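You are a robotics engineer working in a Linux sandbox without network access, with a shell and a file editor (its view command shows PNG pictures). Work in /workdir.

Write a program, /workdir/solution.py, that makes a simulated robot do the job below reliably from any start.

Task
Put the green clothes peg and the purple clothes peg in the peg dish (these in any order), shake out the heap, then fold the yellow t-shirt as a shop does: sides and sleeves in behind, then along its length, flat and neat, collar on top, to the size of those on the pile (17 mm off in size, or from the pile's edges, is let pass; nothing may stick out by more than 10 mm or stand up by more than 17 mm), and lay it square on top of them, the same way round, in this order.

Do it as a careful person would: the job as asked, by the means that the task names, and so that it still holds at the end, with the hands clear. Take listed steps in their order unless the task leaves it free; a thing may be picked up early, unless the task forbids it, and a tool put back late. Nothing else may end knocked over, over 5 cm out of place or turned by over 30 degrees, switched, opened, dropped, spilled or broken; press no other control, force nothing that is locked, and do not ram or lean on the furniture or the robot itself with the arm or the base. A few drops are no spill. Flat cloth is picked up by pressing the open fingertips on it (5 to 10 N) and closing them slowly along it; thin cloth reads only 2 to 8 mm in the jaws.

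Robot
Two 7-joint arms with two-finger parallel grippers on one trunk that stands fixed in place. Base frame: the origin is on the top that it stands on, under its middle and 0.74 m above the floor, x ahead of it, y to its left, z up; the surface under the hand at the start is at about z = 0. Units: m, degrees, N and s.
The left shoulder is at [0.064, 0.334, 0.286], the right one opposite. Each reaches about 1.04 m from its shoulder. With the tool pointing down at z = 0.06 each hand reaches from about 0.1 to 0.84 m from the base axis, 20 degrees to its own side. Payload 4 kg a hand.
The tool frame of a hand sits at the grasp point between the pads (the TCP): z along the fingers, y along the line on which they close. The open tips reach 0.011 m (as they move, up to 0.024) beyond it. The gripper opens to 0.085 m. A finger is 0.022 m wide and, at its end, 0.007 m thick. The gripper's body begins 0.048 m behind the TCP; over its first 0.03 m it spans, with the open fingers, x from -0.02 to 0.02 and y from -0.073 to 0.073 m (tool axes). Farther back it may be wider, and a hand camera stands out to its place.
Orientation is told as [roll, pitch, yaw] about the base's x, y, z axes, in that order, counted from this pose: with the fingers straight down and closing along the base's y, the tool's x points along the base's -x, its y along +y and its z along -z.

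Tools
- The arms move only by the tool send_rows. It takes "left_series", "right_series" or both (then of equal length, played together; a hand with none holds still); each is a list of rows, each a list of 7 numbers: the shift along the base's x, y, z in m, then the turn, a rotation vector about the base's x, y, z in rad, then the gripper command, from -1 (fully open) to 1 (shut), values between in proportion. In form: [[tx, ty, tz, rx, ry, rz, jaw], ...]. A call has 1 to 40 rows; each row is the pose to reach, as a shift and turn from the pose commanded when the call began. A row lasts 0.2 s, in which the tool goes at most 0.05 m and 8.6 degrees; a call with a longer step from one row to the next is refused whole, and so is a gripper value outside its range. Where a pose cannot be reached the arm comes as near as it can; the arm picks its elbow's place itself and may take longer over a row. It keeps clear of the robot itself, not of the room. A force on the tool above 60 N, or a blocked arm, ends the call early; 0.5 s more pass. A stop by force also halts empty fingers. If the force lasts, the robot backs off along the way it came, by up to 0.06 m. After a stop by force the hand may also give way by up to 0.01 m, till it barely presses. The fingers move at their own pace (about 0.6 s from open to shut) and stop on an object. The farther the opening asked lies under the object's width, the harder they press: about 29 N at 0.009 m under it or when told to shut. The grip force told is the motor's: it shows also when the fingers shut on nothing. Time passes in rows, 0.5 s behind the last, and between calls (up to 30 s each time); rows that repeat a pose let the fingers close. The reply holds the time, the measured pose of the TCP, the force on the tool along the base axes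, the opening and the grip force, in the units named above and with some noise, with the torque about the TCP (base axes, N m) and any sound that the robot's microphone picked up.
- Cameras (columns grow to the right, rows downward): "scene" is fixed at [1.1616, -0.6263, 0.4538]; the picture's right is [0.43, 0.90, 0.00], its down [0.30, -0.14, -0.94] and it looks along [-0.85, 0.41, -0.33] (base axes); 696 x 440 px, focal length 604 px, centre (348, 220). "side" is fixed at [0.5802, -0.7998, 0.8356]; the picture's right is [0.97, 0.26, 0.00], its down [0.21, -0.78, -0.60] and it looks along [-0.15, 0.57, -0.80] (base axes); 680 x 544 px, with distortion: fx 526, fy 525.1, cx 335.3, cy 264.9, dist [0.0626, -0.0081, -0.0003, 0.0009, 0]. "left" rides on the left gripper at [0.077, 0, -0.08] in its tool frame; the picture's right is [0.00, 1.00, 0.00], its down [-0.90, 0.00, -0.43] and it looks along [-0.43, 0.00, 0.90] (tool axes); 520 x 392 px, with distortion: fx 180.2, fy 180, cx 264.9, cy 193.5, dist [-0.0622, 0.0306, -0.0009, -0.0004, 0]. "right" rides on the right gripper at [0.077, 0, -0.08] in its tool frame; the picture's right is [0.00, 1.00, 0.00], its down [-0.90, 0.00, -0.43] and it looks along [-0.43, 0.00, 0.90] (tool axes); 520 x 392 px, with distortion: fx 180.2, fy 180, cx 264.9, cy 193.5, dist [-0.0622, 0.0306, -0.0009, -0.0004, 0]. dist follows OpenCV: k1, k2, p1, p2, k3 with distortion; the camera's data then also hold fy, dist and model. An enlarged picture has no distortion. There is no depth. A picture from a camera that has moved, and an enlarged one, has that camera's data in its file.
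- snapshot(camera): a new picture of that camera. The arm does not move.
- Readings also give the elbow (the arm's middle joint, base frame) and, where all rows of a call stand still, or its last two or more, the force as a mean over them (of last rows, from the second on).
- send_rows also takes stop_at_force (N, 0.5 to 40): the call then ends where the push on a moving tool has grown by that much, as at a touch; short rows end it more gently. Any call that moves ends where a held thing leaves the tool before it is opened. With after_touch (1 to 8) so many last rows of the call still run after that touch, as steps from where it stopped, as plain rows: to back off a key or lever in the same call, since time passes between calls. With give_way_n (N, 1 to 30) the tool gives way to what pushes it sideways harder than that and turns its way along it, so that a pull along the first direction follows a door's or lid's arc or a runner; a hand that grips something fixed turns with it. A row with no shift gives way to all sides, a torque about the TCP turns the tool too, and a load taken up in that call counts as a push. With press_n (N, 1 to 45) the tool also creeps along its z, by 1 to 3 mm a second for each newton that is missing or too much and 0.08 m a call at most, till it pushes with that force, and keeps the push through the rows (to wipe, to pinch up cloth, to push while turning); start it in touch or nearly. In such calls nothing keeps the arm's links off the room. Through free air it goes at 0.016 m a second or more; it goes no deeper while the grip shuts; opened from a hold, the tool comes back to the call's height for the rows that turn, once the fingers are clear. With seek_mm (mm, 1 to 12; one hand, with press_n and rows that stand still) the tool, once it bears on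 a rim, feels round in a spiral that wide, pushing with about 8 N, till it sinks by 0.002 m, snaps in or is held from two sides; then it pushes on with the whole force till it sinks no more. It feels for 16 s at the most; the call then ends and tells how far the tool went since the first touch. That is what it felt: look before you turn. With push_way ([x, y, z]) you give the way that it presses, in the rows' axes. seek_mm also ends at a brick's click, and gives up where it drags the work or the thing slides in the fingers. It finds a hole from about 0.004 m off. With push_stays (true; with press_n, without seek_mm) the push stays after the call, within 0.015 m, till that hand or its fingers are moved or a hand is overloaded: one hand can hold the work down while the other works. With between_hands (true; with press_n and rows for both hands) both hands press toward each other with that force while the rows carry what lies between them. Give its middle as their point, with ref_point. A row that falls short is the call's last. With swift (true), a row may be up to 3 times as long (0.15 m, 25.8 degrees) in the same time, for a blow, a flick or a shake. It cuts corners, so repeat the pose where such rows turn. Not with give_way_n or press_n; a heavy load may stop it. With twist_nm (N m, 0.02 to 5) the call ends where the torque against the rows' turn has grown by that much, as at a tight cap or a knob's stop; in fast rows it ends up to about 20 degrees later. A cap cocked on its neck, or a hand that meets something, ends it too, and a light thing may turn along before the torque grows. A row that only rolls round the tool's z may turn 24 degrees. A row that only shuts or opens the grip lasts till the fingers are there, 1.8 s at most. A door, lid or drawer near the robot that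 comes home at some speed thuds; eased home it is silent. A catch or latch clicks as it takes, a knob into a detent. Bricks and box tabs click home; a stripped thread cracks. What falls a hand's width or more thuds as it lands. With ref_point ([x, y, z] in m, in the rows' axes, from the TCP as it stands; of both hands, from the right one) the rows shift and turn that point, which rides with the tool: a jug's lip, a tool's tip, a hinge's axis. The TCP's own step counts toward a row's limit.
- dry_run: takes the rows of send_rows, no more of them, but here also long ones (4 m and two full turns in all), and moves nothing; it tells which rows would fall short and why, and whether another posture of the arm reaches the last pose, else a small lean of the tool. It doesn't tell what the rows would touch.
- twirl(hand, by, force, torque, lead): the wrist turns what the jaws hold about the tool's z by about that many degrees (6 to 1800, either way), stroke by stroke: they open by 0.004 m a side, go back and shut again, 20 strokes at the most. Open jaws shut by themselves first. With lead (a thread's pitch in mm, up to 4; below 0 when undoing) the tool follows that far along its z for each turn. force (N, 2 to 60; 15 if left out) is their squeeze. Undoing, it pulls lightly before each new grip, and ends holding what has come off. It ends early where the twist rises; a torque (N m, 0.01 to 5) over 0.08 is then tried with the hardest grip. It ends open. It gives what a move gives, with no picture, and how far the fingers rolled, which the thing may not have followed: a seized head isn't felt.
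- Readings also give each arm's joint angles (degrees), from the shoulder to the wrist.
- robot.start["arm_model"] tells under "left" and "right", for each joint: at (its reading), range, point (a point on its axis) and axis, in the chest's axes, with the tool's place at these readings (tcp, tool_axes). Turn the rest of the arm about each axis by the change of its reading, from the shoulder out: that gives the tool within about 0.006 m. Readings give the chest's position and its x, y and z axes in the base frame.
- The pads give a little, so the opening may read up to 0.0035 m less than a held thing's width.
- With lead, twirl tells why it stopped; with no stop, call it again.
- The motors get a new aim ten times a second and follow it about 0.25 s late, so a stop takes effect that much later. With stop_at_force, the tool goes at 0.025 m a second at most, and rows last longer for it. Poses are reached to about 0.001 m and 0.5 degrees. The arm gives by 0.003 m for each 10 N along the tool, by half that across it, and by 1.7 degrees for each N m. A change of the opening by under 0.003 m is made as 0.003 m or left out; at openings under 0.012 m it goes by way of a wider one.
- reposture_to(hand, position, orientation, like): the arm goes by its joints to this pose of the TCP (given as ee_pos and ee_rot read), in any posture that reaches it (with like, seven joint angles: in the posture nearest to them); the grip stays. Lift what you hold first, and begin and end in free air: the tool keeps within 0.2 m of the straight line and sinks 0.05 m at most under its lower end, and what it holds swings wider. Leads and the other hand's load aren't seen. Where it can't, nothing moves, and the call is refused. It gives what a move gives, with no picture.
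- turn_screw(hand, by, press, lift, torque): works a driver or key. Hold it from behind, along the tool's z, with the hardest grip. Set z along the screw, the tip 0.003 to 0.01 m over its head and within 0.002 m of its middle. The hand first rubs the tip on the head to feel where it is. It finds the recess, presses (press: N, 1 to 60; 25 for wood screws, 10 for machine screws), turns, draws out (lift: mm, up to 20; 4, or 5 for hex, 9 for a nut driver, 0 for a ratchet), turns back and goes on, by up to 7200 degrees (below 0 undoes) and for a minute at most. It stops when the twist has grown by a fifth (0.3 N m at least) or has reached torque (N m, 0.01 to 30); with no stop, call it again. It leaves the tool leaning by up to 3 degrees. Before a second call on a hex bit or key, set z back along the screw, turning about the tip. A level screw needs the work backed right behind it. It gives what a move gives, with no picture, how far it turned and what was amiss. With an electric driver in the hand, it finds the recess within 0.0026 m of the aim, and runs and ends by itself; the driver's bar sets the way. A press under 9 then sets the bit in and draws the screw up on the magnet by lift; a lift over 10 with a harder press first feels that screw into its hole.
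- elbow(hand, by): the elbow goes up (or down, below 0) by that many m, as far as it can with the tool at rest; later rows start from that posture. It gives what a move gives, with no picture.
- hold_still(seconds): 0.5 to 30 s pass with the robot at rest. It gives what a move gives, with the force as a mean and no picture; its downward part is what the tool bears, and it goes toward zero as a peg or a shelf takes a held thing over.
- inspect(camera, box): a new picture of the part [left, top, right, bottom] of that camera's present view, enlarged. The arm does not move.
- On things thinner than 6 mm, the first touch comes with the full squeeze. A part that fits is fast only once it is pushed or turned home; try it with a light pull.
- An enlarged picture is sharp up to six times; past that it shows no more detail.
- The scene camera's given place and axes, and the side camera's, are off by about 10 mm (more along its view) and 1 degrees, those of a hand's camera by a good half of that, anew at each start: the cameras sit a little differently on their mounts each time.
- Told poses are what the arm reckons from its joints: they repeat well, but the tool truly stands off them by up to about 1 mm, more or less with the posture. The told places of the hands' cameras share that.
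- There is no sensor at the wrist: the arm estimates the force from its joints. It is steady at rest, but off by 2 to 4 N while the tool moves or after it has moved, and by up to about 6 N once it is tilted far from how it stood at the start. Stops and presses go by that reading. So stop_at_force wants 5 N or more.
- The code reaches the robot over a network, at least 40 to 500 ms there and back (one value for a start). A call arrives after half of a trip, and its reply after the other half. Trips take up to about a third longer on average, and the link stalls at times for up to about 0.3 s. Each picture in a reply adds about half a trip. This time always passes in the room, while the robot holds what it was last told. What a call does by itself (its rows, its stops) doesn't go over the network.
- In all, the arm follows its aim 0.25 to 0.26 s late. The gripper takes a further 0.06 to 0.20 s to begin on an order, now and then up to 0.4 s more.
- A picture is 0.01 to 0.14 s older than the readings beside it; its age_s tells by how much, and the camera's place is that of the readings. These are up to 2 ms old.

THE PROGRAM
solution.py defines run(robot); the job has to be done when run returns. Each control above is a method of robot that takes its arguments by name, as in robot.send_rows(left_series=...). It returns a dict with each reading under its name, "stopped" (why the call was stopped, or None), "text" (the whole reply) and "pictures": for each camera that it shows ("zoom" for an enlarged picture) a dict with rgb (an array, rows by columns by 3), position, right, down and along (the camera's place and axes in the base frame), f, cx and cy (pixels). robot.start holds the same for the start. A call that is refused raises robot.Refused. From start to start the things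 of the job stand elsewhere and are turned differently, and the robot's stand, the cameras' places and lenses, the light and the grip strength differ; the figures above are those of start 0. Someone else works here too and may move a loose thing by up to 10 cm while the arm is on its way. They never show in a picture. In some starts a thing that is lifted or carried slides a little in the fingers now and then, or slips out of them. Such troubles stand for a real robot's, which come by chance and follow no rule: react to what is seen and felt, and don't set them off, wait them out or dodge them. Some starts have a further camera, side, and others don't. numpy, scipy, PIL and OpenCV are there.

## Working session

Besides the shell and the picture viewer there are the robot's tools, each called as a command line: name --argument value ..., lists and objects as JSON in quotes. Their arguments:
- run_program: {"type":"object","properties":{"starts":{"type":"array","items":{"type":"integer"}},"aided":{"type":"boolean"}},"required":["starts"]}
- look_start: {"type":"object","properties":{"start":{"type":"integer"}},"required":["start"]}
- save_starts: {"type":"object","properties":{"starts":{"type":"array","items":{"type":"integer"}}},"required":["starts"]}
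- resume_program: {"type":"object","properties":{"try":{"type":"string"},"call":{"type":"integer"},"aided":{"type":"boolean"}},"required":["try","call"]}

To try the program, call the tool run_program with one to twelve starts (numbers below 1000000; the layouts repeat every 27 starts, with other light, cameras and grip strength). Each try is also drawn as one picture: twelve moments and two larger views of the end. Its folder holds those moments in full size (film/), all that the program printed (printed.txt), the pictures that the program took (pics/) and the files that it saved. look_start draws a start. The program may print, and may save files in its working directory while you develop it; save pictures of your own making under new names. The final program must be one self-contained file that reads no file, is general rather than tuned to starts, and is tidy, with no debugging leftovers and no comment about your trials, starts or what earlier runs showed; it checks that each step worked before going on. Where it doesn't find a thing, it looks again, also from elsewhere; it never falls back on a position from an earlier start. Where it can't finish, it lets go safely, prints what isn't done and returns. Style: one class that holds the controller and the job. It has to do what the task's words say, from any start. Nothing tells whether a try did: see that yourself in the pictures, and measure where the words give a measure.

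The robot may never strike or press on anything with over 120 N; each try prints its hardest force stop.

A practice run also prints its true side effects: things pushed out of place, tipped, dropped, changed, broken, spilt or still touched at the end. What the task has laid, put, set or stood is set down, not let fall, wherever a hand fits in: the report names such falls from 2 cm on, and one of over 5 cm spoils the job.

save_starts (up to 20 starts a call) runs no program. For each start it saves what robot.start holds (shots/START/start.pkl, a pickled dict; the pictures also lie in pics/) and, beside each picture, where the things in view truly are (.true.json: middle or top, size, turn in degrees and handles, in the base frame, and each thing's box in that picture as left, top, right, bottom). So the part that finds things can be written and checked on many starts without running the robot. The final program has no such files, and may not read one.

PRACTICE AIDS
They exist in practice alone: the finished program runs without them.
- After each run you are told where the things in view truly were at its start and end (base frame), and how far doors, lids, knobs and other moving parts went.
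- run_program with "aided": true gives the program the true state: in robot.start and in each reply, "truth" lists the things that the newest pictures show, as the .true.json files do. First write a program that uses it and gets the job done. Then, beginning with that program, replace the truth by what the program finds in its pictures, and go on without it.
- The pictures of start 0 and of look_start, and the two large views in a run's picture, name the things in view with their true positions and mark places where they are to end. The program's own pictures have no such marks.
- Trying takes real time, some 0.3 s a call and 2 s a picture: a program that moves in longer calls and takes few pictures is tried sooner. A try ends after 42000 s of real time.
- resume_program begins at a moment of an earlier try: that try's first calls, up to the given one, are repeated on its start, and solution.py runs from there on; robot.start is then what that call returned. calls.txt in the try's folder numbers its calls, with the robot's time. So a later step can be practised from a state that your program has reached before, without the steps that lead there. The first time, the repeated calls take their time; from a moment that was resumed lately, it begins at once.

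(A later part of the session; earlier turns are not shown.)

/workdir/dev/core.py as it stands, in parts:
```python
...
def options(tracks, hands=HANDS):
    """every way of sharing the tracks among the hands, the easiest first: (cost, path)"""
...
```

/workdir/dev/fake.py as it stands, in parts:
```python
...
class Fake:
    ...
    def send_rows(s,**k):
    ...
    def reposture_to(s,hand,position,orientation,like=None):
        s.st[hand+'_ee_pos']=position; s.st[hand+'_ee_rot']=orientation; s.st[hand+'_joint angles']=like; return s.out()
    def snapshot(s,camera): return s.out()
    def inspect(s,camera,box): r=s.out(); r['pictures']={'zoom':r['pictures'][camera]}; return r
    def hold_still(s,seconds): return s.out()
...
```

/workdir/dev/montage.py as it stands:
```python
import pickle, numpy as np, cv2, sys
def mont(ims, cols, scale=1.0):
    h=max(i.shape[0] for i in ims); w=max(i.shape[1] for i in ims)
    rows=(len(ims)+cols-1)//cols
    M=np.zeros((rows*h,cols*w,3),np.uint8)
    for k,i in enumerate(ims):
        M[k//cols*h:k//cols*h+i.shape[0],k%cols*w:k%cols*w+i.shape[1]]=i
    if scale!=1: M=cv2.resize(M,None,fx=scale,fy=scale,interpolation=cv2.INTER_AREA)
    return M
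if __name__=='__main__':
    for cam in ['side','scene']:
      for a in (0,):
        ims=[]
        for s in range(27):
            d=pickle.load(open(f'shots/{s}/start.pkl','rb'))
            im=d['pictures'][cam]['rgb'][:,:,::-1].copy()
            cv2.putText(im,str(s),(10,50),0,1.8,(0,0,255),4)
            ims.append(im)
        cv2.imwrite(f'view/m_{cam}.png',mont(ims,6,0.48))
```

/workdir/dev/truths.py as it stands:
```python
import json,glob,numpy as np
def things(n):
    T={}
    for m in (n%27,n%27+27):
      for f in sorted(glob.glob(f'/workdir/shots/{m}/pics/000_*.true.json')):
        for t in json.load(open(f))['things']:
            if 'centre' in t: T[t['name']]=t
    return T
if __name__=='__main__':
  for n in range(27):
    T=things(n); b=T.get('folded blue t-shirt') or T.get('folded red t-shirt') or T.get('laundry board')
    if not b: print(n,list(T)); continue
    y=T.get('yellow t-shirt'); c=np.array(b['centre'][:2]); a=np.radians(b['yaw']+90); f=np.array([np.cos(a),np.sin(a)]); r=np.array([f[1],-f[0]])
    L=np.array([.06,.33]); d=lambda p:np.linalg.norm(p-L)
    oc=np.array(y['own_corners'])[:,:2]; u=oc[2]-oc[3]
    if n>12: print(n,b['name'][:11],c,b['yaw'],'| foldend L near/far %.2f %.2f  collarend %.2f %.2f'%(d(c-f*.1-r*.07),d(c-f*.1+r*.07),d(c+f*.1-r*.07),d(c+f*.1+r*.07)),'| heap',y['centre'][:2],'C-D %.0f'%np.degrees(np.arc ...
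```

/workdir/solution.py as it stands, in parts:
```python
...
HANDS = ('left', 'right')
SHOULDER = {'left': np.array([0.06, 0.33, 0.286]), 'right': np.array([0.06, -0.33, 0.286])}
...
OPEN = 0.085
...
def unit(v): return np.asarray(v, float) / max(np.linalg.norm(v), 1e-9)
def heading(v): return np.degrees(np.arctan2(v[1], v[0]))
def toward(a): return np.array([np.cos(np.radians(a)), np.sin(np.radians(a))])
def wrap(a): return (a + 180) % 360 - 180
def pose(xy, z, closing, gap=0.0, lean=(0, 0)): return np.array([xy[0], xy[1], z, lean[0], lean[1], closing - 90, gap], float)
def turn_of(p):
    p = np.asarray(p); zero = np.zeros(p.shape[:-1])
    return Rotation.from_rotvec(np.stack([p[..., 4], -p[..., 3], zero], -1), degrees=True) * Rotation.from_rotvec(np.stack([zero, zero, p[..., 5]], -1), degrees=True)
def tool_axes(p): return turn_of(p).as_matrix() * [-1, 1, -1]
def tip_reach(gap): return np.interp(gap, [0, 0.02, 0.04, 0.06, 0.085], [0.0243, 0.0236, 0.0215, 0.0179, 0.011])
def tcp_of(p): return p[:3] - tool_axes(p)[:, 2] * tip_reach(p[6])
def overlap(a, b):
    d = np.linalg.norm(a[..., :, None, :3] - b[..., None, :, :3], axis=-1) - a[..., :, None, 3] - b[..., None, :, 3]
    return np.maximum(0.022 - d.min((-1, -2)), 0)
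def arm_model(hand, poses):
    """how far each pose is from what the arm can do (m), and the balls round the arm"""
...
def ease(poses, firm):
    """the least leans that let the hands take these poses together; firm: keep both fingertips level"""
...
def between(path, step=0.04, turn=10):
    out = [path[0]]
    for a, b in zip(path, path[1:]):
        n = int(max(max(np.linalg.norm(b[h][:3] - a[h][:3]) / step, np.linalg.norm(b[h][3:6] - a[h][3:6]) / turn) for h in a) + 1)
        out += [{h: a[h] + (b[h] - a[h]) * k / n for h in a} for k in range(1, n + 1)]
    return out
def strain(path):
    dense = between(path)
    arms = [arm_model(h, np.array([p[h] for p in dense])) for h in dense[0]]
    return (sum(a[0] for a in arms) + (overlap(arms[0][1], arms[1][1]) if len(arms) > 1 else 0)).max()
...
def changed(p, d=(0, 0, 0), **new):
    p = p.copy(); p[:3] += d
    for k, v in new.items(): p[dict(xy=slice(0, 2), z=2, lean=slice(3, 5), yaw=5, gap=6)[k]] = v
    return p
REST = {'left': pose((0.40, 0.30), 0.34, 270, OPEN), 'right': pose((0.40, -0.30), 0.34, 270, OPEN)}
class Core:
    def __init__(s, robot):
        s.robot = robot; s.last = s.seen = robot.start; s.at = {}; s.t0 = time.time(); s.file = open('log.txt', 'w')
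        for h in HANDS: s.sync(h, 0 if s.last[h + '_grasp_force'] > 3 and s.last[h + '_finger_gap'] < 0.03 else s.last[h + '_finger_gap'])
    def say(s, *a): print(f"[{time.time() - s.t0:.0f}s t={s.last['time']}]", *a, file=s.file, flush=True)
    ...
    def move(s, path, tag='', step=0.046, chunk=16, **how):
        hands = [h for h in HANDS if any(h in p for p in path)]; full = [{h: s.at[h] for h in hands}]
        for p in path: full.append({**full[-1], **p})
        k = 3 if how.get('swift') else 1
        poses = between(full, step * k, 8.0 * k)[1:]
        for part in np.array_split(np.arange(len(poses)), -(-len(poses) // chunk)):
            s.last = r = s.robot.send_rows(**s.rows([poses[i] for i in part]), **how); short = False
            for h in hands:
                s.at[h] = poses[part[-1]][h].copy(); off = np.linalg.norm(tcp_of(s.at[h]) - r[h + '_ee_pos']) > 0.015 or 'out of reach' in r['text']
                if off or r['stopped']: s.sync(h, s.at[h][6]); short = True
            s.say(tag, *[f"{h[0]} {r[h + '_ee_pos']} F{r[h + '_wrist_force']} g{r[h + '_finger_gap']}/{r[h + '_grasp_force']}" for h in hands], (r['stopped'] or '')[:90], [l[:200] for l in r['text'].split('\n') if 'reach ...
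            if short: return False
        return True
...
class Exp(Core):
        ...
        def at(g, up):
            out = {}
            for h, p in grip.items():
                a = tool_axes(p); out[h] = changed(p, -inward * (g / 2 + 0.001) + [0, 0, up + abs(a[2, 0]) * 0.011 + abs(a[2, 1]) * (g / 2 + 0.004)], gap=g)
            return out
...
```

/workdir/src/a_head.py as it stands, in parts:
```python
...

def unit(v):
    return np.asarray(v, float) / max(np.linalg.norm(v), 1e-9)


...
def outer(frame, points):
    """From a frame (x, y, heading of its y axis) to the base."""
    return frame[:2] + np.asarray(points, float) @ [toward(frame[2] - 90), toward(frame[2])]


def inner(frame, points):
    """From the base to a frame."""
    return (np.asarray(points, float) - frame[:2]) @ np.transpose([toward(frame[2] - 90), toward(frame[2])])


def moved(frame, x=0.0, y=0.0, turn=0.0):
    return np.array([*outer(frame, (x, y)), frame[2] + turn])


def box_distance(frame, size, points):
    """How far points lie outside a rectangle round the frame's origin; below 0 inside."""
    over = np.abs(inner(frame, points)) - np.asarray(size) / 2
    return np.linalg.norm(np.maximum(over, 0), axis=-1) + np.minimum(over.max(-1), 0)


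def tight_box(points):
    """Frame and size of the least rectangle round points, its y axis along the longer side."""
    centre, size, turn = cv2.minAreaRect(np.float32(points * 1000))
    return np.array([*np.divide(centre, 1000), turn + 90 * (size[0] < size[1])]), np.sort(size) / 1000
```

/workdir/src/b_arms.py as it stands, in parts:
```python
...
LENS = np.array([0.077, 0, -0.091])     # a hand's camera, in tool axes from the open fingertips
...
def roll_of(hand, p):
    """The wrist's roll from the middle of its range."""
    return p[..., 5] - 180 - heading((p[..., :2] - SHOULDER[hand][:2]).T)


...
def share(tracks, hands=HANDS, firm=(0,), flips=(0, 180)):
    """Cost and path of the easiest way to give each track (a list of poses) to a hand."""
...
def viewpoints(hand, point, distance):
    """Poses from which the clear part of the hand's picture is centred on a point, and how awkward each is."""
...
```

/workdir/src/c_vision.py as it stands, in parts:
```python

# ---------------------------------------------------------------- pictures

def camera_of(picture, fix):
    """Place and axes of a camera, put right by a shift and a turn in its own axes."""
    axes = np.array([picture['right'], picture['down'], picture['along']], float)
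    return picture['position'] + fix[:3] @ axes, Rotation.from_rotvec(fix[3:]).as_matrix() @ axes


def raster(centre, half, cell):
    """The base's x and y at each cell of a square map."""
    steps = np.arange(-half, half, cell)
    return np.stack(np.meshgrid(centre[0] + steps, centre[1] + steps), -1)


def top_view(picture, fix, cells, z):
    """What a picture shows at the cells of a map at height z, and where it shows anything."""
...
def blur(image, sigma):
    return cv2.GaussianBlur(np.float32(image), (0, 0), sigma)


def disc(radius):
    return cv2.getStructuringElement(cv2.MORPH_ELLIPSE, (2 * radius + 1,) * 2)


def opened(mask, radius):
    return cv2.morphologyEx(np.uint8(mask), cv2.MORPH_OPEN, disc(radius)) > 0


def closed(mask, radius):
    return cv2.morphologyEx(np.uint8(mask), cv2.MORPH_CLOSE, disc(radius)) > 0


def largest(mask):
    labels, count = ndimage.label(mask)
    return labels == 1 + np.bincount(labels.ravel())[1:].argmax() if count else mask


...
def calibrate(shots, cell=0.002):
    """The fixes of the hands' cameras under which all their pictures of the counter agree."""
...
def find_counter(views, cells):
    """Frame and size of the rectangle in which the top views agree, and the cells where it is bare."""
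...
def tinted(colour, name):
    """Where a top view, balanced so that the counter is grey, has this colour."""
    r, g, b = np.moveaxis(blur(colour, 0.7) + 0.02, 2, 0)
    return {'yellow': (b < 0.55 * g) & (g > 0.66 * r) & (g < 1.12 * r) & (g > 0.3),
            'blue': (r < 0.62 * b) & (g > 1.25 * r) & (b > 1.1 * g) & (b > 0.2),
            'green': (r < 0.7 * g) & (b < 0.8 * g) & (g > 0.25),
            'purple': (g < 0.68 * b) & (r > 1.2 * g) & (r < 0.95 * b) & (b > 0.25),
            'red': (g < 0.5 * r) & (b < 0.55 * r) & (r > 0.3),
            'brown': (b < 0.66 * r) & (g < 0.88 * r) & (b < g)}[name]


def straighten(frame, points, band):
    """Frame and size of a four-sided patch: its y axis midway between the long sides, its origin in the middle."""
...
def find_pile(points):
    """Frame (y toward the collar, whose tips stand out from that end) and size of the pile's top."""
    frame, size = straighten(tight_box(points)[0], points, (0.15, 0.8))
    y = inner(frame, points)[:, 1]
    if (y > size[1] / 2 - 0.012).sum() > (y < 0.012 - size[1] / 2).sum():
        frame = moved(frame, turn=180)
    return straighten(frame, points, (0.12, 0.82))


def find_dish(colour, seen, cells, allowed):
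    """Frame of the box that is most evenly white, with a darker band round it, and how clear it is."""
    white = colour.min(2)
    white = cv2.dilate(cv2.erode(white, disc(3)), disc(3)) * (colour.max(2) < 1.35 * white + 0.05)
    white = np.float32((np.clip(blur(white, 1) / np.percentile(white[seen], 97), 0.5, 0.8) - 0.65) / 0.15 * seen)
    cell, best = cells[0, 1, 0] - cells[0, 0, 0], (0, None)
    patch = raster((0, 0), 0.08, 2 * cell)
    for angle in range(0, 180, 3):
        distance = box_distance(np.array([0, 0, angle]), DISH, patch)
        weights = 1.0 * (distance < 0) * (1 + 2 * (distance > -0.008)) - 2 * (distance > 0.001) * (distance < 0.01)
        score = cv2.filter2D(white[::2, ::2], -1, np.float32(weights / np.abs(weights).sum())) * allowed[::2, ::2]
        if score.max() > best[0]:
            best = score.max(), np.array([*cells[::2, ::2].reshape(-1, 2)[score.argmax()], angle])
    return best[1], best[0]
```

View /workdir/view/cat.png

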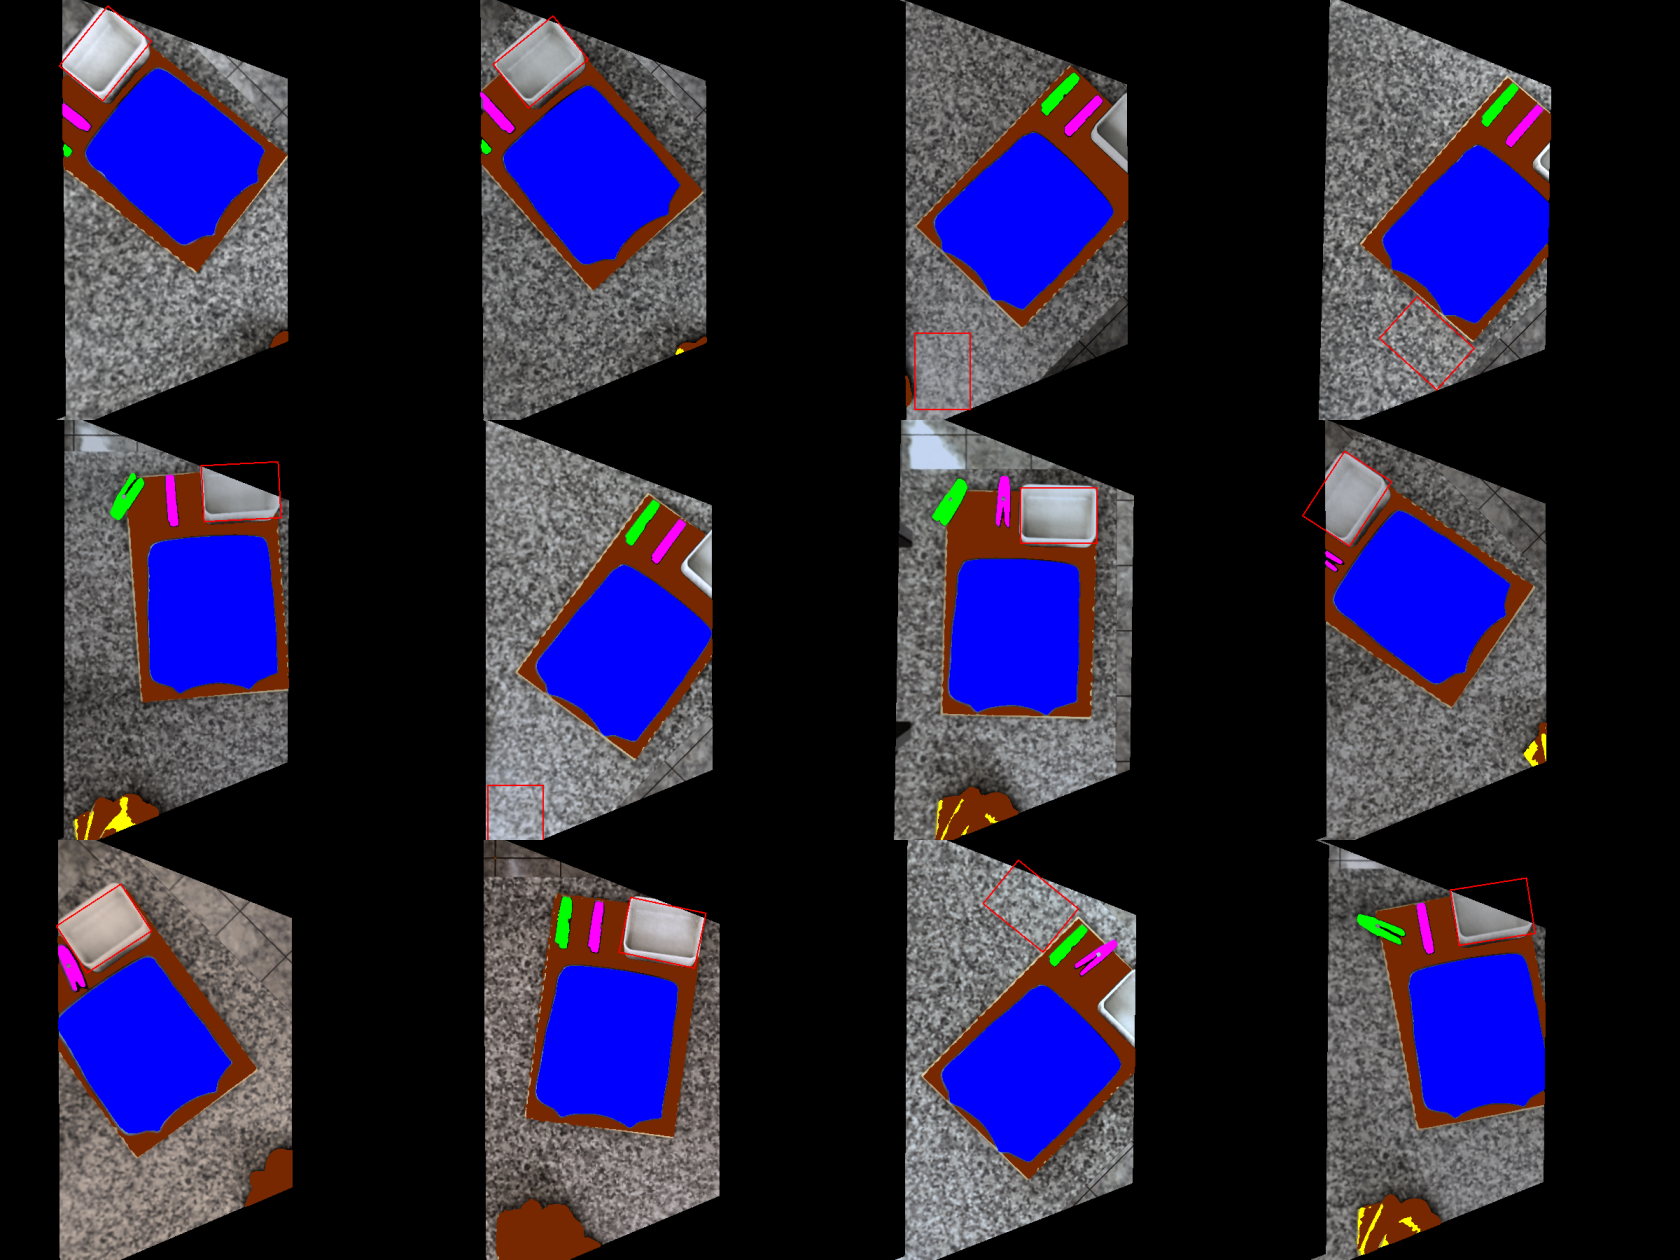

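```bash
cd /workdir; python3 - <<'E'
s=open('/workdir/src/c_vision.py').read()
s=s.replace("""    return {'yellow': (b < 0.55 * g) & (g > 0.66 * r) & (g < 1.12 * r) & (g > 0.3),""","""    yellow = (b < 0.55 * g) & (g > 0.66 * r) & (g < 1.12 * r) & (g > 0.3)
    return {'yellow': yellow,""").replace("(g < 0.88 * r) & (b < g)}","(g < 0.88 * r) & (b < g) & ~yellow}")
s=s.replace("white = cv2.dilate(cv2.erode(white, disc(3)), disc(3))","white = cv2.dilate(cv2.erode(white, disc(4)), disc(4))")
s=s.replace("""    return straighten(frame, points, (0.12, 0.82))
""","""    frame = straighten(frame, points, (0.12, 0.82))[0]
    return frame, np.ptp(inner(frame, points), axis=0)
""")
s+='''
def find_peg(colour, cells, name, allowed):
    """Frame (y along it) and points of the peg of this colour, or None."""
    labels, count = ndimage.label(closed(opened(tinted(colour, name) & allowed, 1), 3))
    for label in 1 + np.argsort(-np.bincount(labels.ravel())[1:]):
        points = cells[labels == label]
        frame, size = tight_box(points)
        if 0.05 < size[1] < 0.095 and 0.007 < size[0] < 0.035:
            frame[2] = heading(np.linalg.eigh(np.cov(points.T))[1][:, 1])
            return moved(frame, np.mean(np.percentile(inner(frame, points)[:, 0], (5, 95)))), points
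    return None

'''
open('/workdir/src/c_vision.py','w').write(s)
E
cat > src/e_job.py <<'E'

# ---------------------------------------------------------------- the controller and the job

TRANSIT = 0.14      # fingertip height at which a hand passes over everything


class ShirtFolder:
    """Drives the two arms and does the job."""

    def __init__(self, robot):
        self.robot, self.reading = robot, robot.start
        self.at = {}                                # the pose last commanded, by hand
        self.fix, self.grey = {}, {}                # by hand: its camera's correction and the counter's colour in it
        self.counter = self.counter_size = self.board = self.pile = self.pile_size = self.dish = None
        self.places = {}                            # where the shirt, the pile and the pegs were last seen
        self.dev_start()  # DEV

    # ------------------------------------------------------------ moving

    def sync(self, hand, gap):
        """Takes the measured pose for the commanded one."""
        turn = Rotation.from_euler('xyz', self.reading[hand + '_ee_rot'], degrees=True)
        along = turn.apply([0, 0, -1])
        lean = unit(along[:2]) * np.degrees(np.arccos(min(-along[2], 1)))
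        p = np.array([*(self.reading[hand + '_ee_pos'] + along * tip_reach(gap)), *lean, 0, gap])
        p[5] = (turn_of(p).inv() * turn).as_rotvec(degrees=True)[2]
        p[5] += wrap(roll_of(hand, p)) - roll_of(hand, p)
        self.at[hand] = p

    def home(self):
        """Brings each arm to rest with its elbow up and its wrist untwisted."""
        todo = list(HANDS)
        for hand in HANDS * 2:
            if hand in todo:
                p, side = REST[hand], 1 if hand == 'left' else -1
                joints = [-side * heading(p[:2] - SHOULDER[hand][:2]), 15, 0, 90, 0, 75, -side * roll_of(hand, p)]
                try:
                    self.reading = self.robot.reposture_to(hand=hand, position=tcp_of(p).tolist(), like=np.array(joints).tolist(),
                                                           orientation=[0, 0, float(wrap(p[5]))])
                except self.robot.Refused:
                    continue
                self.sync(hand, self.reading[hand + '_finger_gap'])
                todo.remove(hand)
        if todo:
            raise RuntimeError('an arm cannot be brought to rest')

    def rows(self, poses):
        return {hand + '_series': [[*(tcp_of(p[hand]) - tcp_of(self.at[hand])).tolist(),
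                                    *(turn_of(p[hand]) * turn_of(self.at[hand]).inv()).as_rotvec().tolist(),
                                    float(np.clip(1 - 2 * p[hand][6] / OPEN, -1, 1))] for p in poses] for hand in poses[0]}

    def move(self, path, step=0.044, rows=16, **how):
        """Follows a path, at most `step` a row and `rows` a call. False if it was cut short."""
        hands = [hand for hand in HANDS if any(hand in poses for poses in path)]
        full = [{hand: self.at[hand] for hand in hands}]
        for poses in path:
            full.append({**full[-1], **poses})
        pace = 3 if how.get('swift') else 1
        dense = between(full, step * pace, 8 * pace)[1:]
        for part in np.array_split(np.arange(len(dense)), -(-len(dense) // rows)):
            try:
                self.reading = self.robot.send_rows(**self.rows([dense[k] for k in part]), **how)
                short = bool(self.reading['stopped']) or 'out of reach' in self.reading['text']
            except self.robot.Refused as refusal:
                self.say('REFUSED', refusal)  # DEV
                self.reading, short = self.robot.hold_still(seconds=0.5), True
            self.at.update({hand: dense[part[-1]][hand].copy() for hand in hands})
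            short |= any(np.linalg.norm(tcp_of(self.at[hand]) - self.reading[hand + '_ee_pos']) > 0.015 for hand in hands)
            self.say_move(hands, short, len(part))  # DEV
            if short:
                for hand in hands:
                    self.sync(hand, self.at[hand][6])
                return False
        return True

    def shifted(self, hands, shift=(0, 0, 0), **new):
        return {hand: changed(self.at[hand], shift, **new) for hand in hands}

    def parked(self, path):
        """A pose for the hand that has no part in a path, well clear of it."""
        (busy,), dense = path[0], between(path, 0.08, 30)
        idle = HANDS[busy == 'left']
        spots = np.array([changed(self.at[idle], z=max(self.at[idle][2], 0.25)), REST[idle],
                          changed(REST[idle], (-0.11, np.sign(REST[idle][1]) * 0.1, 0))])
        swept = arm_model(busy, np.array([poses[busy] for poses in dense]))[1].reshape(-1, 4) + [0, 0, 0, 0.06]
        lack, balls = arm_model(idle, spots)
        return {idle: spots[(lack + overlap(balls, swept) + [0, 0.001, 0.002]).argmin()]}

    def go(self, goal):
        """Takes both hands through free air to their goals."""
        for _ in range(2):
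            now, end = ({h: changed(p, z=max(p[2], TRANSIT)) for h, p in poses.items()} for poses in (self.at, goal))
            ways = [[]] + [[{**now, hand: end[hand]}] for hand in HANDS] + [[REST]]
            ways += [[{**now, hand: REST[hand]}, {**end, hand: REST[hand]}] for hand in HANDS]
            way = min(ways, key=lambda via: strain([now, *via, end]) + 0.002 * len(via))
            if self.move([now, *way, end, goal], rows=40):
                return True
            self.move([{hand: changed(p, z=max(p[2], TRANSIT)) for hand, p in self.at.items()}])
            self.home()
        return False

    def approach(self, path, above, gap):
        """Brings the hands over the start of a path."""
        goal = {hand: changed(p, (0, 0, above), gap=gap) for hand, p in path[0].items()}
        return self.go(goal if len(goal) > 1 else {**goal, **self.parked(path)})

    # ------------------------------------------------------------ looking

    def picture(self, hand, cells=None, z=0.0):
        """A picture from a hand at rest; with the cells of a map, enlarged on what it can see of them."""
        self.reading = self.robot.hold_still(seconds=0.5)
        picture = self.robot.snapshot(camera=hand)['pictures'][hand]
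        if cells is not None:
            place, axes = camera_of(picture, self.fix[hand])
            spots = cells[::20, ::20].reshape(-1, 2)
            rays = (np.c_[spots, np.full(len(spots), z)] - place) @ axes.T
            pixels = picture['f'] * rays[:, :2] / np.maximum(rays[:, 2:], 0.02) + [picture['cx'], picture['cy']]
            low, high = (np.clip(edge, [70, 0], [450, 256]) for edge in (pixels.min(0), pixels.max(0)))
            if (high - low).min() > 20:
                picture = self.robot.inspect(camera=hand, box=[int(v) for v in (*low, *high)])['pictures']['zoom']
        return {**picture, 'hand': hand, 'gap': self.reading[hand + '_finger_gap']}

    def view(self, picture, cells, z):
        colour, seen = top_view(picture, self.fix[picture['hand']], cells, z)
        return colour / self.grey[picture['hand']], seen

    def look(self, centre, half, z=0.0):
        """A picture from above of everything within `half` of a place."""
        point, found = np.array([*centre[:2], z]), []
        for hand in HANDS:
            poses, cost, balls = viewpoints(hand, point, np.clip(half / 0.56, 0.24, 0.56))
            cost += np.abs(poses[:, 5] - self.at[hand][5]) / 3000 + np.linalg.norm(poses[:, :2] - self.at[hand][:2], axis=1) / 20
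            found.append((cost.min(), {hand: poses[cost.argmin()]}))
        goal = min(found, key=lambda option: option[0])[1]
        (hand, p), = goal.items()
        self.go({**goal, **self.parked([goal, {hand: changed(p, z=p[2] / 2)}])})
        return self.picture(hand, raster(centre, half, 0.002), z)

    def on_counter(self, points, margin=0.0):
        return box_distance(self.counter, self.counter_size, points) < -margin

    def survey(self):
        """Looks over the whole counter: calibrates the cameras and notes roughly where the things are."""
        self.say('survey')  # DEV
        shots, cells = [], raster((0.35, 0), 0.85, 0.002)
        stops = [((0.36, 0.28), 0.40, 180, (0, 12)), ((0.42, 0.24), 0.44, 270, (0, 0)), ((0.54, 0.24), 0.44, 270, (26, 0)),
                 ((0.38, 0.20), 0.40, 360, (0, 0)), ((0.34, 0.22), 0.22, 230, (0, 0)), ((0.45, 0.36), 0.42, 300, (8, 14))]
        for count, (xy, z, closing, lean) in enumerate(stops * 2, 1):
            flip = np.array([1, -1])
            self.go(ease({'left': pose(xy, z, closing, OPEN, lean),
                          'right': pose(xy * flip, z, 540 - closing, OPEN, lean * flip)})[1])
            shots = shots[-10:] + [(hand, self.picture(hand)) for hand in HANDS]
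            if count % len(stops) == 0:
                self.fix, matches, error = calibrate(shots)
                self.say('calibrated', matches, error, self.fix)  # DEV
                if matches > 150 and error < 0.001:
                    break
        else:
            raise RuntimeError('the cameras cannot be calibrated')
        views = [top_view(picture, self.fix[hand], cells, 0) for hand, picture in shots]
        self.counter, self.counter_size, bare = find_counter(views, cells)
        for hand in HANDS:
            self.grey[hand] = np.median(np.vstack([colour[seen & bare] for (colour, seen), shot in zip(views, shots)
                                                   if shot[0] == hand]), 0)
        self.places = {}
        for name, z in ('yellow', 0.02), ('blue', PILE_TOP), ('green', 0.025), ('purple', 0.025):
            votes = sum(blur(tinted(self.view(picture, cells, z)[0], name), 2) for _, picture in shots)
            votes *= self.on_counter(cells, -0.02)
            if votes.max() > 1:
                self.places[name] = cells[largest(votes > 0.45 * votes.max())].mean(0)
        self.say('counter', self.counter, self.counter_size, self.places, self.grey)  # DEV

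    def find(self, name, half, z, measure):
        """Looks at the thing of this colour until `measure` makes something of the picture, surveying anew if need be."""
        for attempt in range(4):
            if attempt == 2 or name not in self.places:
                self.survey()
            if name in self.places:
                found = measure(self.look(self.places[name], half + 0.1 * (attempt % 2), z))
                if found is not None:
                    return found
        raise RuntimeError(f'the {name} thing is not to be found')

    def measure_pile(self, picture):
        """Notes the frames of the pile and of its board."""
        cells = raster(self.places['blue'], 0.36, 0.001)
        colour, seen = self.view(picture, cells, PILE_TOP - 0.012)
        blue = largest(opened(tinted(colour, 'blue') & self.on_counter(cells, -0.03), 2))
        if blue.sum() < 5000:
            return None
        self.places['blue'] = cells[blue].mean(0)
        if blue.sum() < 30000 or (ndimage.binary_dilation(blue, iterations=3) & ~seen).any():
            return None
        self.pile, self.pile_size = find_pile(cells[blue])
        colour = self.view(picture, cells, BOARD_TOP)[0]
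        board = (tinted(colour, 'brown') | tinted(colour, 'red') | tinted(colour, 'blue')) & self.on_counter(cells, -0.01)
        board = cells[largest(opened(board & ~ndimage.binary_dilation(tinted(colour, 'yellow'), iterations=6), 3))]
        frame = tight_box(board)[0]
        frame[2] += 90 * np.round((self.pile[2] - frame[2]) / 90)
        self.board = moved(frame, 0, inner(frame, board)[:, 1].max() - BOARD[1] / 2)
        self.say('pile', self.pile, self.pile_size, 'board', self.board)  # DEV
        return self.pile

    # ------------------------------------------------------------ the pegs

    def floor_at(self, point):
        return BOARD_TOP if box_distance(self.board, BOARD, point[:2]) < 0.012 else 0.0

    def dish_in(self, picture, near, half):
        cells = raster(near, half, 0.001)
        colour, seen = self.view(picture, cells, BOARD_TOP + DISH_RIM)
        seen &= self.on_counter(cells, -0.015)
        frame, score = find_dish(colour, seen, cells, seen) if seen.any() else (None, 0)
        self.say('dish', frame, score)  # DEV
        return frame if score > 0.5 else None

    def peg_in(self, picture, name):
        cells = raster(self.places[name], 0.25, 0.001)
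        peg = find_peg(self.view(picture, cells, 0.025)[0], cells, name, self.on_counter(cells, -0.02))
        if peg:
            self.places[name] = peg[0][:2]
        return peg

    def find_the_dish(self):
        """Looks for the dish where it was, or else along the board, then from straight above it."""
        for half in 0.14, 0.26, 0.32:
            near = outer(self.board, (0, -0.12)) if self.dish is None else self.dish[:2]
            half += 0.04 * (self.dish is None)
            picture = self.look(near, half, BOARD_TOP + DISH_RIM)
            frame = self.dish_in(picture, near, half)
            if frame is not None:
                self.dish = frame
                if np.linalg.norm(frame[:2] - near) < 0.02:
                    return picture
        raise RuntimeError('the peg dish is not to be found')

    def peg_grip(self, frame, points, others):
        """Where on a peg, and how wide open, the fingers pass best between it and its neighbours."""
        best = -np.inf, None
        for along, across, gap in itertools.product((0, -0.007, 0.007, -0.014, 0.014), np.arange(-4, 5, 2) / 1000, (0.024, 0.03, 0.036)):
            grip = moved(frame, across, along)
            room = []
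            for side in -1, 1:
                finger = moved(grip, side * (gap / 2 + 0.004))
                room += [box_distance(finger, (0.008, 0.022), np.vstack([points, *others])).min(),
                         box_distance(self.dish, DISH, outer(finger, raster((0, 0), 1.1, 1.1).reshape(-1, 2) * 0 + [[x, y] for x in (-0.004, 0.004) for y in (-0.011, 0.011)])).min()]
            score = min(*room, 0.008) - 0.1 * abs(along) - 0.2 * abs(across)
            if score > best[0]:
                best = score, (grip, gap)
        return best[1]

    def dish_slot(self, name, pegs):
        """The frame in the dish in which a peg is to lie: along it, on the side that the other peg leaves free."""
        inside = [inner(self.dish, pegs[other][0][:2]) for other in pegs if other != name]
        taken = [x for x, y in inside if abs(x) < DISH[0] / 2 and abs(y) < DISH[1] / 2]
        return moved(self.dish, -0.015 * np.copysign(1, taken[0]) if taken else 0.014)

    def put_peg(self, name, pegs):
        """One try at carrying a peg into the dish."""
        self.say('put', name)  # DEV
        frame, points = pegs[name]
        others = [pegs[other][1] for other in pegs if other != name]
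        low, high = self.floor_at(frame) + 0.003, BOARD_TOP + DISH_RIM + 0.012

        def plan(grip, hands, turn):
            slot = self.dish_slot(name, pegs)
            closing = grip[2] + 90 + wrap(2 * (slot[2] - grip[2])) / 2 + turn
            return share([[pose(grip, low, grip[2] + 90), pose(slot, high, closing)]], hands, firm=(0, 1))

        path = min((plan(frame, HANDS, turn) for turn in (0, -180, 180)), key=lambda option: option[0])[1]
        (hand, first), = path[0].items()
        last = path[1][hand]
        self.approach([{hand: changed(first, -0.03 * tool_axes(first)[:, 0])}] + path, 0.075, 0.04)
        peg = self.peg_in(self.picture(hand), name)
        if not peg or np.linalg.norm(peg[0][:2] - frame[:2]) > 0.012 or abs(wrap(2 * (peg[0][2] - frame[2]))) > 30:
            return
        grip, gap = self.peg_grip(*peg, others)
        first = changed(first, xy=grip[:2], yaw=first[5] + wrap(2 * (grip[2] - first[5])) / 2, gap=gap)
        first[2] += abs(tool_axes(first)[2, 0]) * 0.011
        back = -tool_axes(first)[:, 2]
        if (self.move([{hand: changed(first, back * 0.05)}]) and self.move([{hand: first}], stop_at_force=10)
                and self.move([{hand: changed(first, gap=0)}] * 3) and self.holds_peg(hand)):
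            self.move([{hand: changed(first, z=high, gap=0)}], 0.02)
            if not self.lower_peg(hand, last, lambda: self.dish_slot(name, pegs), inner(peg[0], grip[:2])[1] * toward(peg[0][2]) @ toward(first[5]), first[2] - self.floor_at(frame)):
                self.move([self.shifted([hand], z=high), {hand: changed(first, z=high, gap=0)}], 0.03)
                self.move([{hand: changed(first, gap=0)}], stop_at_force=8)
        self.move([self.shifted([hand], gap=min(self.reading[hand + '_finger_gap'] + 0.011, gap))] * 3)
        self.move([self.shifted([hand], -0.06 * tool_axes(self.at[hand])[:, 2])], 0.03)

    def holds_peg(self, hand):
        return 0.006 < self.reading[hand + '_finger_gap'] < 0.024

    def lower_peg(self, hand, over, slot_now, off_centre, height):
        """Looks at the dish once more and sets the held peg down in it. False if the peg is still held above it."""
        self.move([{hand: changed(over, -0.04 * tool_axes(over)[:, 0] * [1, 1, 0] + [0, 0, 0.008])}], 0.03)
        if not self.holds_peg(hand):
            return True
        dish = self.dish_in(self.picture(hand), self.dish[:2], 0.16)
        if dish is None or np.linalg.norm(dish[:2] - self.dish[:2]) > 0.012:
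            return False
        slot = slot_now()
        over = changed(over, xy=slot[:2] + off_centre * toward(over[5]))
        floor = self.floor_at(self.dish) + DISH_FLOOR + height
        self.move([{hand: over}], 0.03)
        self.move([{hand: changed(over, z=floor + 0.0005)}], stop_at_force=8)
        return self.at[hand][2] < floor + 0.012

    def tidy_pegs(self):
        for _ in range(10):
            picture = self.find_the_dish()
            pegs = {name: self.peg_in(picture, name) if name in self.places else None for name in PEGS}
            for name in PEGS:
                pegs[name] = pegs[name] or self.find(name, 0.14, 0.025, lambda shot: self.peg_in(shot, name))
            loose = [name for name in PEGS if np.percentile(box_distance(self.dish, DISH, pegs[name][1]), 98) > -0.002]
            self.say('pegs', {n: p[0] for n, p in pegs.items()}, loose)  # DEV
            if not loose:
                return
            self.put_peg(max(loose, key=lambda name: np.linalg.norm(pegs[name][0][:2] - self.dish[:2])), pegs)
        raise RuntimeError('the pegs are not both in the dish')

E
cat > src/y_dev.py <<'E'
    def dev_start(self):  # DEV
        import time, os  # DEV
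        self.t0, self.log, self.clock = time.time(), open('log.txt', 'w'), time.time  # DEV
        np.set_printoptions(suppress=True, precision=4, linewidth=250)  # DEV
        try: self.number = int(os.getcwd().split('start')[-1])  # DEV
        except ValueError: self.number = 0  # DEV
        self.variant = self.number // 27 % 6  # DEV
    def say(self, *words):  # DEV
        print(f"[{self.clock() - self.t0:.0f}s t={self.reading['time']}]", *words, file=self.log, flush=True)  # DEV
    def say_move(self, hands, short, n):  # DEV
        r = self.reading; import inspect  # DEV
        self.say('  ', inspect.stack()[2].function, n, *[f"{h[0]} {np.round(self.at[h], 3).tolist()} F{r[h + '_wrist_force']} g{r[h + '_finger_gap']}" for h in hands], *([ 'SHORT', (r['stopped'] or '')[:100], [r[h + '_ee_pos'] for h in hands], [l[:250] for l in r['text'].split('\n') if 'reach' in l or 'angles' in l]] if short else []))  # DEV
    def keep(self):  # DEV
        import pickle  # DEV
        pickle.dump({k: v for k, v in vars(self).items() if k not in ('robot', 'reading', 'log', 'clock', 't0')}, open(f"state_{self.reading['time']:.0f}.pkl", 'wb'))  # DEV
E
cat > src/z_run.py <<'E'
    def run(self):
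        self.home()
        self.survey()
        self.find('blue', 0.24, PILE_TOP, self.measure_pile)
        self.keep()
        self.tidy_pegs()
        self.look(self.places['yellow'], 0.2, 0.01)
        self.look(self.places['yellow'] + [0.01, 0], 0.2, 0.01)


def run(robot):
    ShirtFolder(robot).run()
E
cat > dev/build.py <<'E'
import glob,sys
s=''.join(open(f).read() for f in sorted(glob.glob('/workdir/src/*.py')))
if 'final' in sys.argv: s=''.join(l for l in s.splitlines(True) if not l.rstrip().endswith('# DEV'))
compile(s,'solution.py','exec'); open('/workdir/solution.py','w').write(s); print(len(s.splitlines()),'lines')
E
cat > dev/lib.py <<'E'
import sys,glob,json,os,pickle,time,numpy as np,cv2
sys.path.insert(0,'/workdir/dev')
from geo import load
from truths import things
from montage import mont
exec(compile(''.join(open(f).read() for f in sorted(glob.glob('/workdir/src/*.py'))),'solution.py','exec'),globals())
np.set_printoptions(suppress=True,precision=3,linewidth=220)
def show(ims,cols,scale=1,name='cat'): cv2.imwrite(f'/workdir/view/{name}.png',mont([np.ascontiguousarray(np.uint8(np.clip(i,0,255))[:,:,::-1]) for i in ims],cols,scale))
E
python3 dev/build.py; python3 - <<'E'
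import sys; sys.path.insert(0,'/workdir/dev')
from lib import *
stops = [((0.36, 0.28), 0.40, 180, (0, 12)), ((0.42, 0.24), 0.44, 270, (0, 0)), ((0.54, 0.24), 0.44, 270, (26, 0)),
                 ((0.38, 0.20), 0.40, 360, (0, 0)), ((0.34, 0.22), 0.22, 230, (0, 0)), ((0.45, 0.36), 0.42, 300, (8, 14))]
flip=np.array([1,-1]); prev=REST
for xy,z,c,l in stops:
    cost,p=ease({'left': pose(xy, z, c, OPEN, l),'right': pose(xy * flip, z, 540 - c, OPEN, l * flip)}); print(round(cost,2),p,strain([prev,p])); prev=p
for pt,d in(((0.5,0.2,0),.54),((0.75,0,0),.3),((0.25,0.62,0),.3),((0.7,0.3,0.05),.42),((0.3,0.1,0),.56)):
    for h in HANDS:
        P,c,b=viewpoints(h,np.array(pt),d); p=P[c.argmin()]; print(pt,h,c.min().round(2),p,p[:3]+tool_axes(p)@LENS)
E
```

```text
738 lines
0.0 {'left': array([ 0.36 ,  0.28 ,  0.4  ,  0.   , 12.   , 90.   ,  0.085]), 'right': array([  0.36 ,  -0.28 ,   0.4  ,   0.   , -12.   , 270.   ,   0.085])} 0.0
0.0 {'left': array([  0.42 ,   0.24 ,   0.44 ,   0.   ,   0.   , 180.   ,   0.085]), 'right': array([  0.42 ,  -0.24 ,   0.44 ,   0.   ,   0.   , 180.   ,   0.085])} 0.0
0.0 {'left': array([  0.54 ,   0.24 ,   0.44 ,  26.   ,   0.   , 180.   ,   0.085]), 'right': array([  0.54 ,  -0.24 ,   0.44 ,  26.   ,   0.   , 180.   ,   0.085])} 0.0
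0.0 {'left': array([  0.38 ,   0.2  ,   0.4  ,   0.   ,   0.   , 270.   ,   0.085]), 'right': array([ 0.38 , -0.2  ,  0.4  ,  0.   ,  0.   , 90.   ,  0.085])} 0.0
0.0 {'left': array([  0.34 ,   0.22 ,   0.22 ,   0.   ,   0.   , 140.   ,   0.085]), 'right': array([  0.34 ,  -0.22 ,   0.22 ,   0.   ,   0.   , 220.   ,   0.085])} 0.0
0.0 {'left': array([  0.45 ,   0.36 ,   0.42 ,   8.   ,  14.   , 210.   ,   0.085]), 'right': array([  0.45 ,  -0.36 ,   0.42 ,   8.   , -14.   , 150.   ,   0.085])} 0.0
(0.5, 0.2, 0) left 0.0 [ 0.502  0.264  0.439 -0.204 -7.997 88.54   0.085] [0.5  0.2  0.54]
(0.5, 0.2, 0) right 0.04 [  0.428   0.14    0.434   9.084   7.701 215.301   0.085] [0.476 0.171 0.539]
(0.75, 0, 0) left 0.0 [  0.702   0.041   0.199   6.078  -5.202 139.44    0.085] [0.75 0.   0.3 ]
(0.75, 0, 0) right 0.0 [  0.692  -0.028   0.199   7.217   3.452 205.56    0.085] [ 0.75 -0.    0.3 ]
(0.25, 0.62, 0) left 0.0 [  0.221   0.677   0.199   3.603  -7.143 116.768   0.085] [0.25 0.62 0.3 ]
(0.25, 0.62, 0) right 0.2 [  0.241   0.493   0.166   3.407  27.595 273.69    0.085] [0.23  0.519 0.282]
(0.7, 0.3, 0.05) left 0.0 [  0.657   0.347   0.369   5.386  -5.916 132.316   0.085] [0.7  0.3  0.47]
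(0.7, 0.3, 0.05) right 0.16 [  0.594   0.195   0.339  17.104  16.836 224.549   0.085] [0.617 0.219 0.454]
(0.3, 0.1, 0) left 0.0 [ 0.331  0.156  0.459 -3.852 -7.012 61.219  0.085] [0.3  0.1  0.56]
(0.3, 0.1, 0) right 0.0 [  0.269   0.044   0.459   3.899   6.986 240.832   0.085] [0.3  0.1  0.56]
```

```bash
cd /workdir; python3 - <<'E'
s=open('src/e_job.py').read()
s=s.replace("((0.45, 0.36), 0.42, 300, (8, 14))","((0.42, 0.32), 0.42, 300, (10, 16))")
s=s.replace("""        def plan(grip, hands, turn):
            slot = self.dish_slot(name, pegs)
            closing = grip[2] + 90 + wrap(2 * (slot[2] - grip[2])) / 2 + turn
            return share([[pose(grip, low, grip[2] + 90), pose(slot, high, closing)]], hands, firm=(0, 1))

        path = min((plan(frame, HANDS, turn) for turn in (0, -180, 180)), key=lambda option: option[0])[1]
""","""        slot, options = self.dish_slot(name, pegs), []
        for turn in wrap(2 * (slot[2] - frame[2])) / 2 + np.array([0, -180, 180]):
            cost, path = share([[pose(frame, low, frame[2] + 90), pose(slot, high, frame[2] + 90 + turn)]], firm=(0, 1))
            options.append((cost + abs(turn) / 1500, path))
        path = min(options, key=lambda option: option[0])[1]
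""").replace("+ 0.012\n\n        slot","+ 0.012\n        slot")
s=s.replace("""outer(finger, raster((0, 0), 1.1, 1.1).reshape(-1, 2) * 0 + [[x, y] for x in (-0.004, 0.004) for y in (-0.011, 0.011)])""","outer(finger, CORNERS * (0.008, 0.022))")
open('src/e_job.py','w').write(s)
s=open('src/a_head.py').read()
s=s.replace("def unit(v):","CORNERS = np.array([[-1, -1], [1, -1], [1, 1], [-1, 1]]) / 2\n\n\ndef unit(v):")
open('src/a_head.py','w').write(s)
E
python3 dev/build.py
```

```text
739 lines
```

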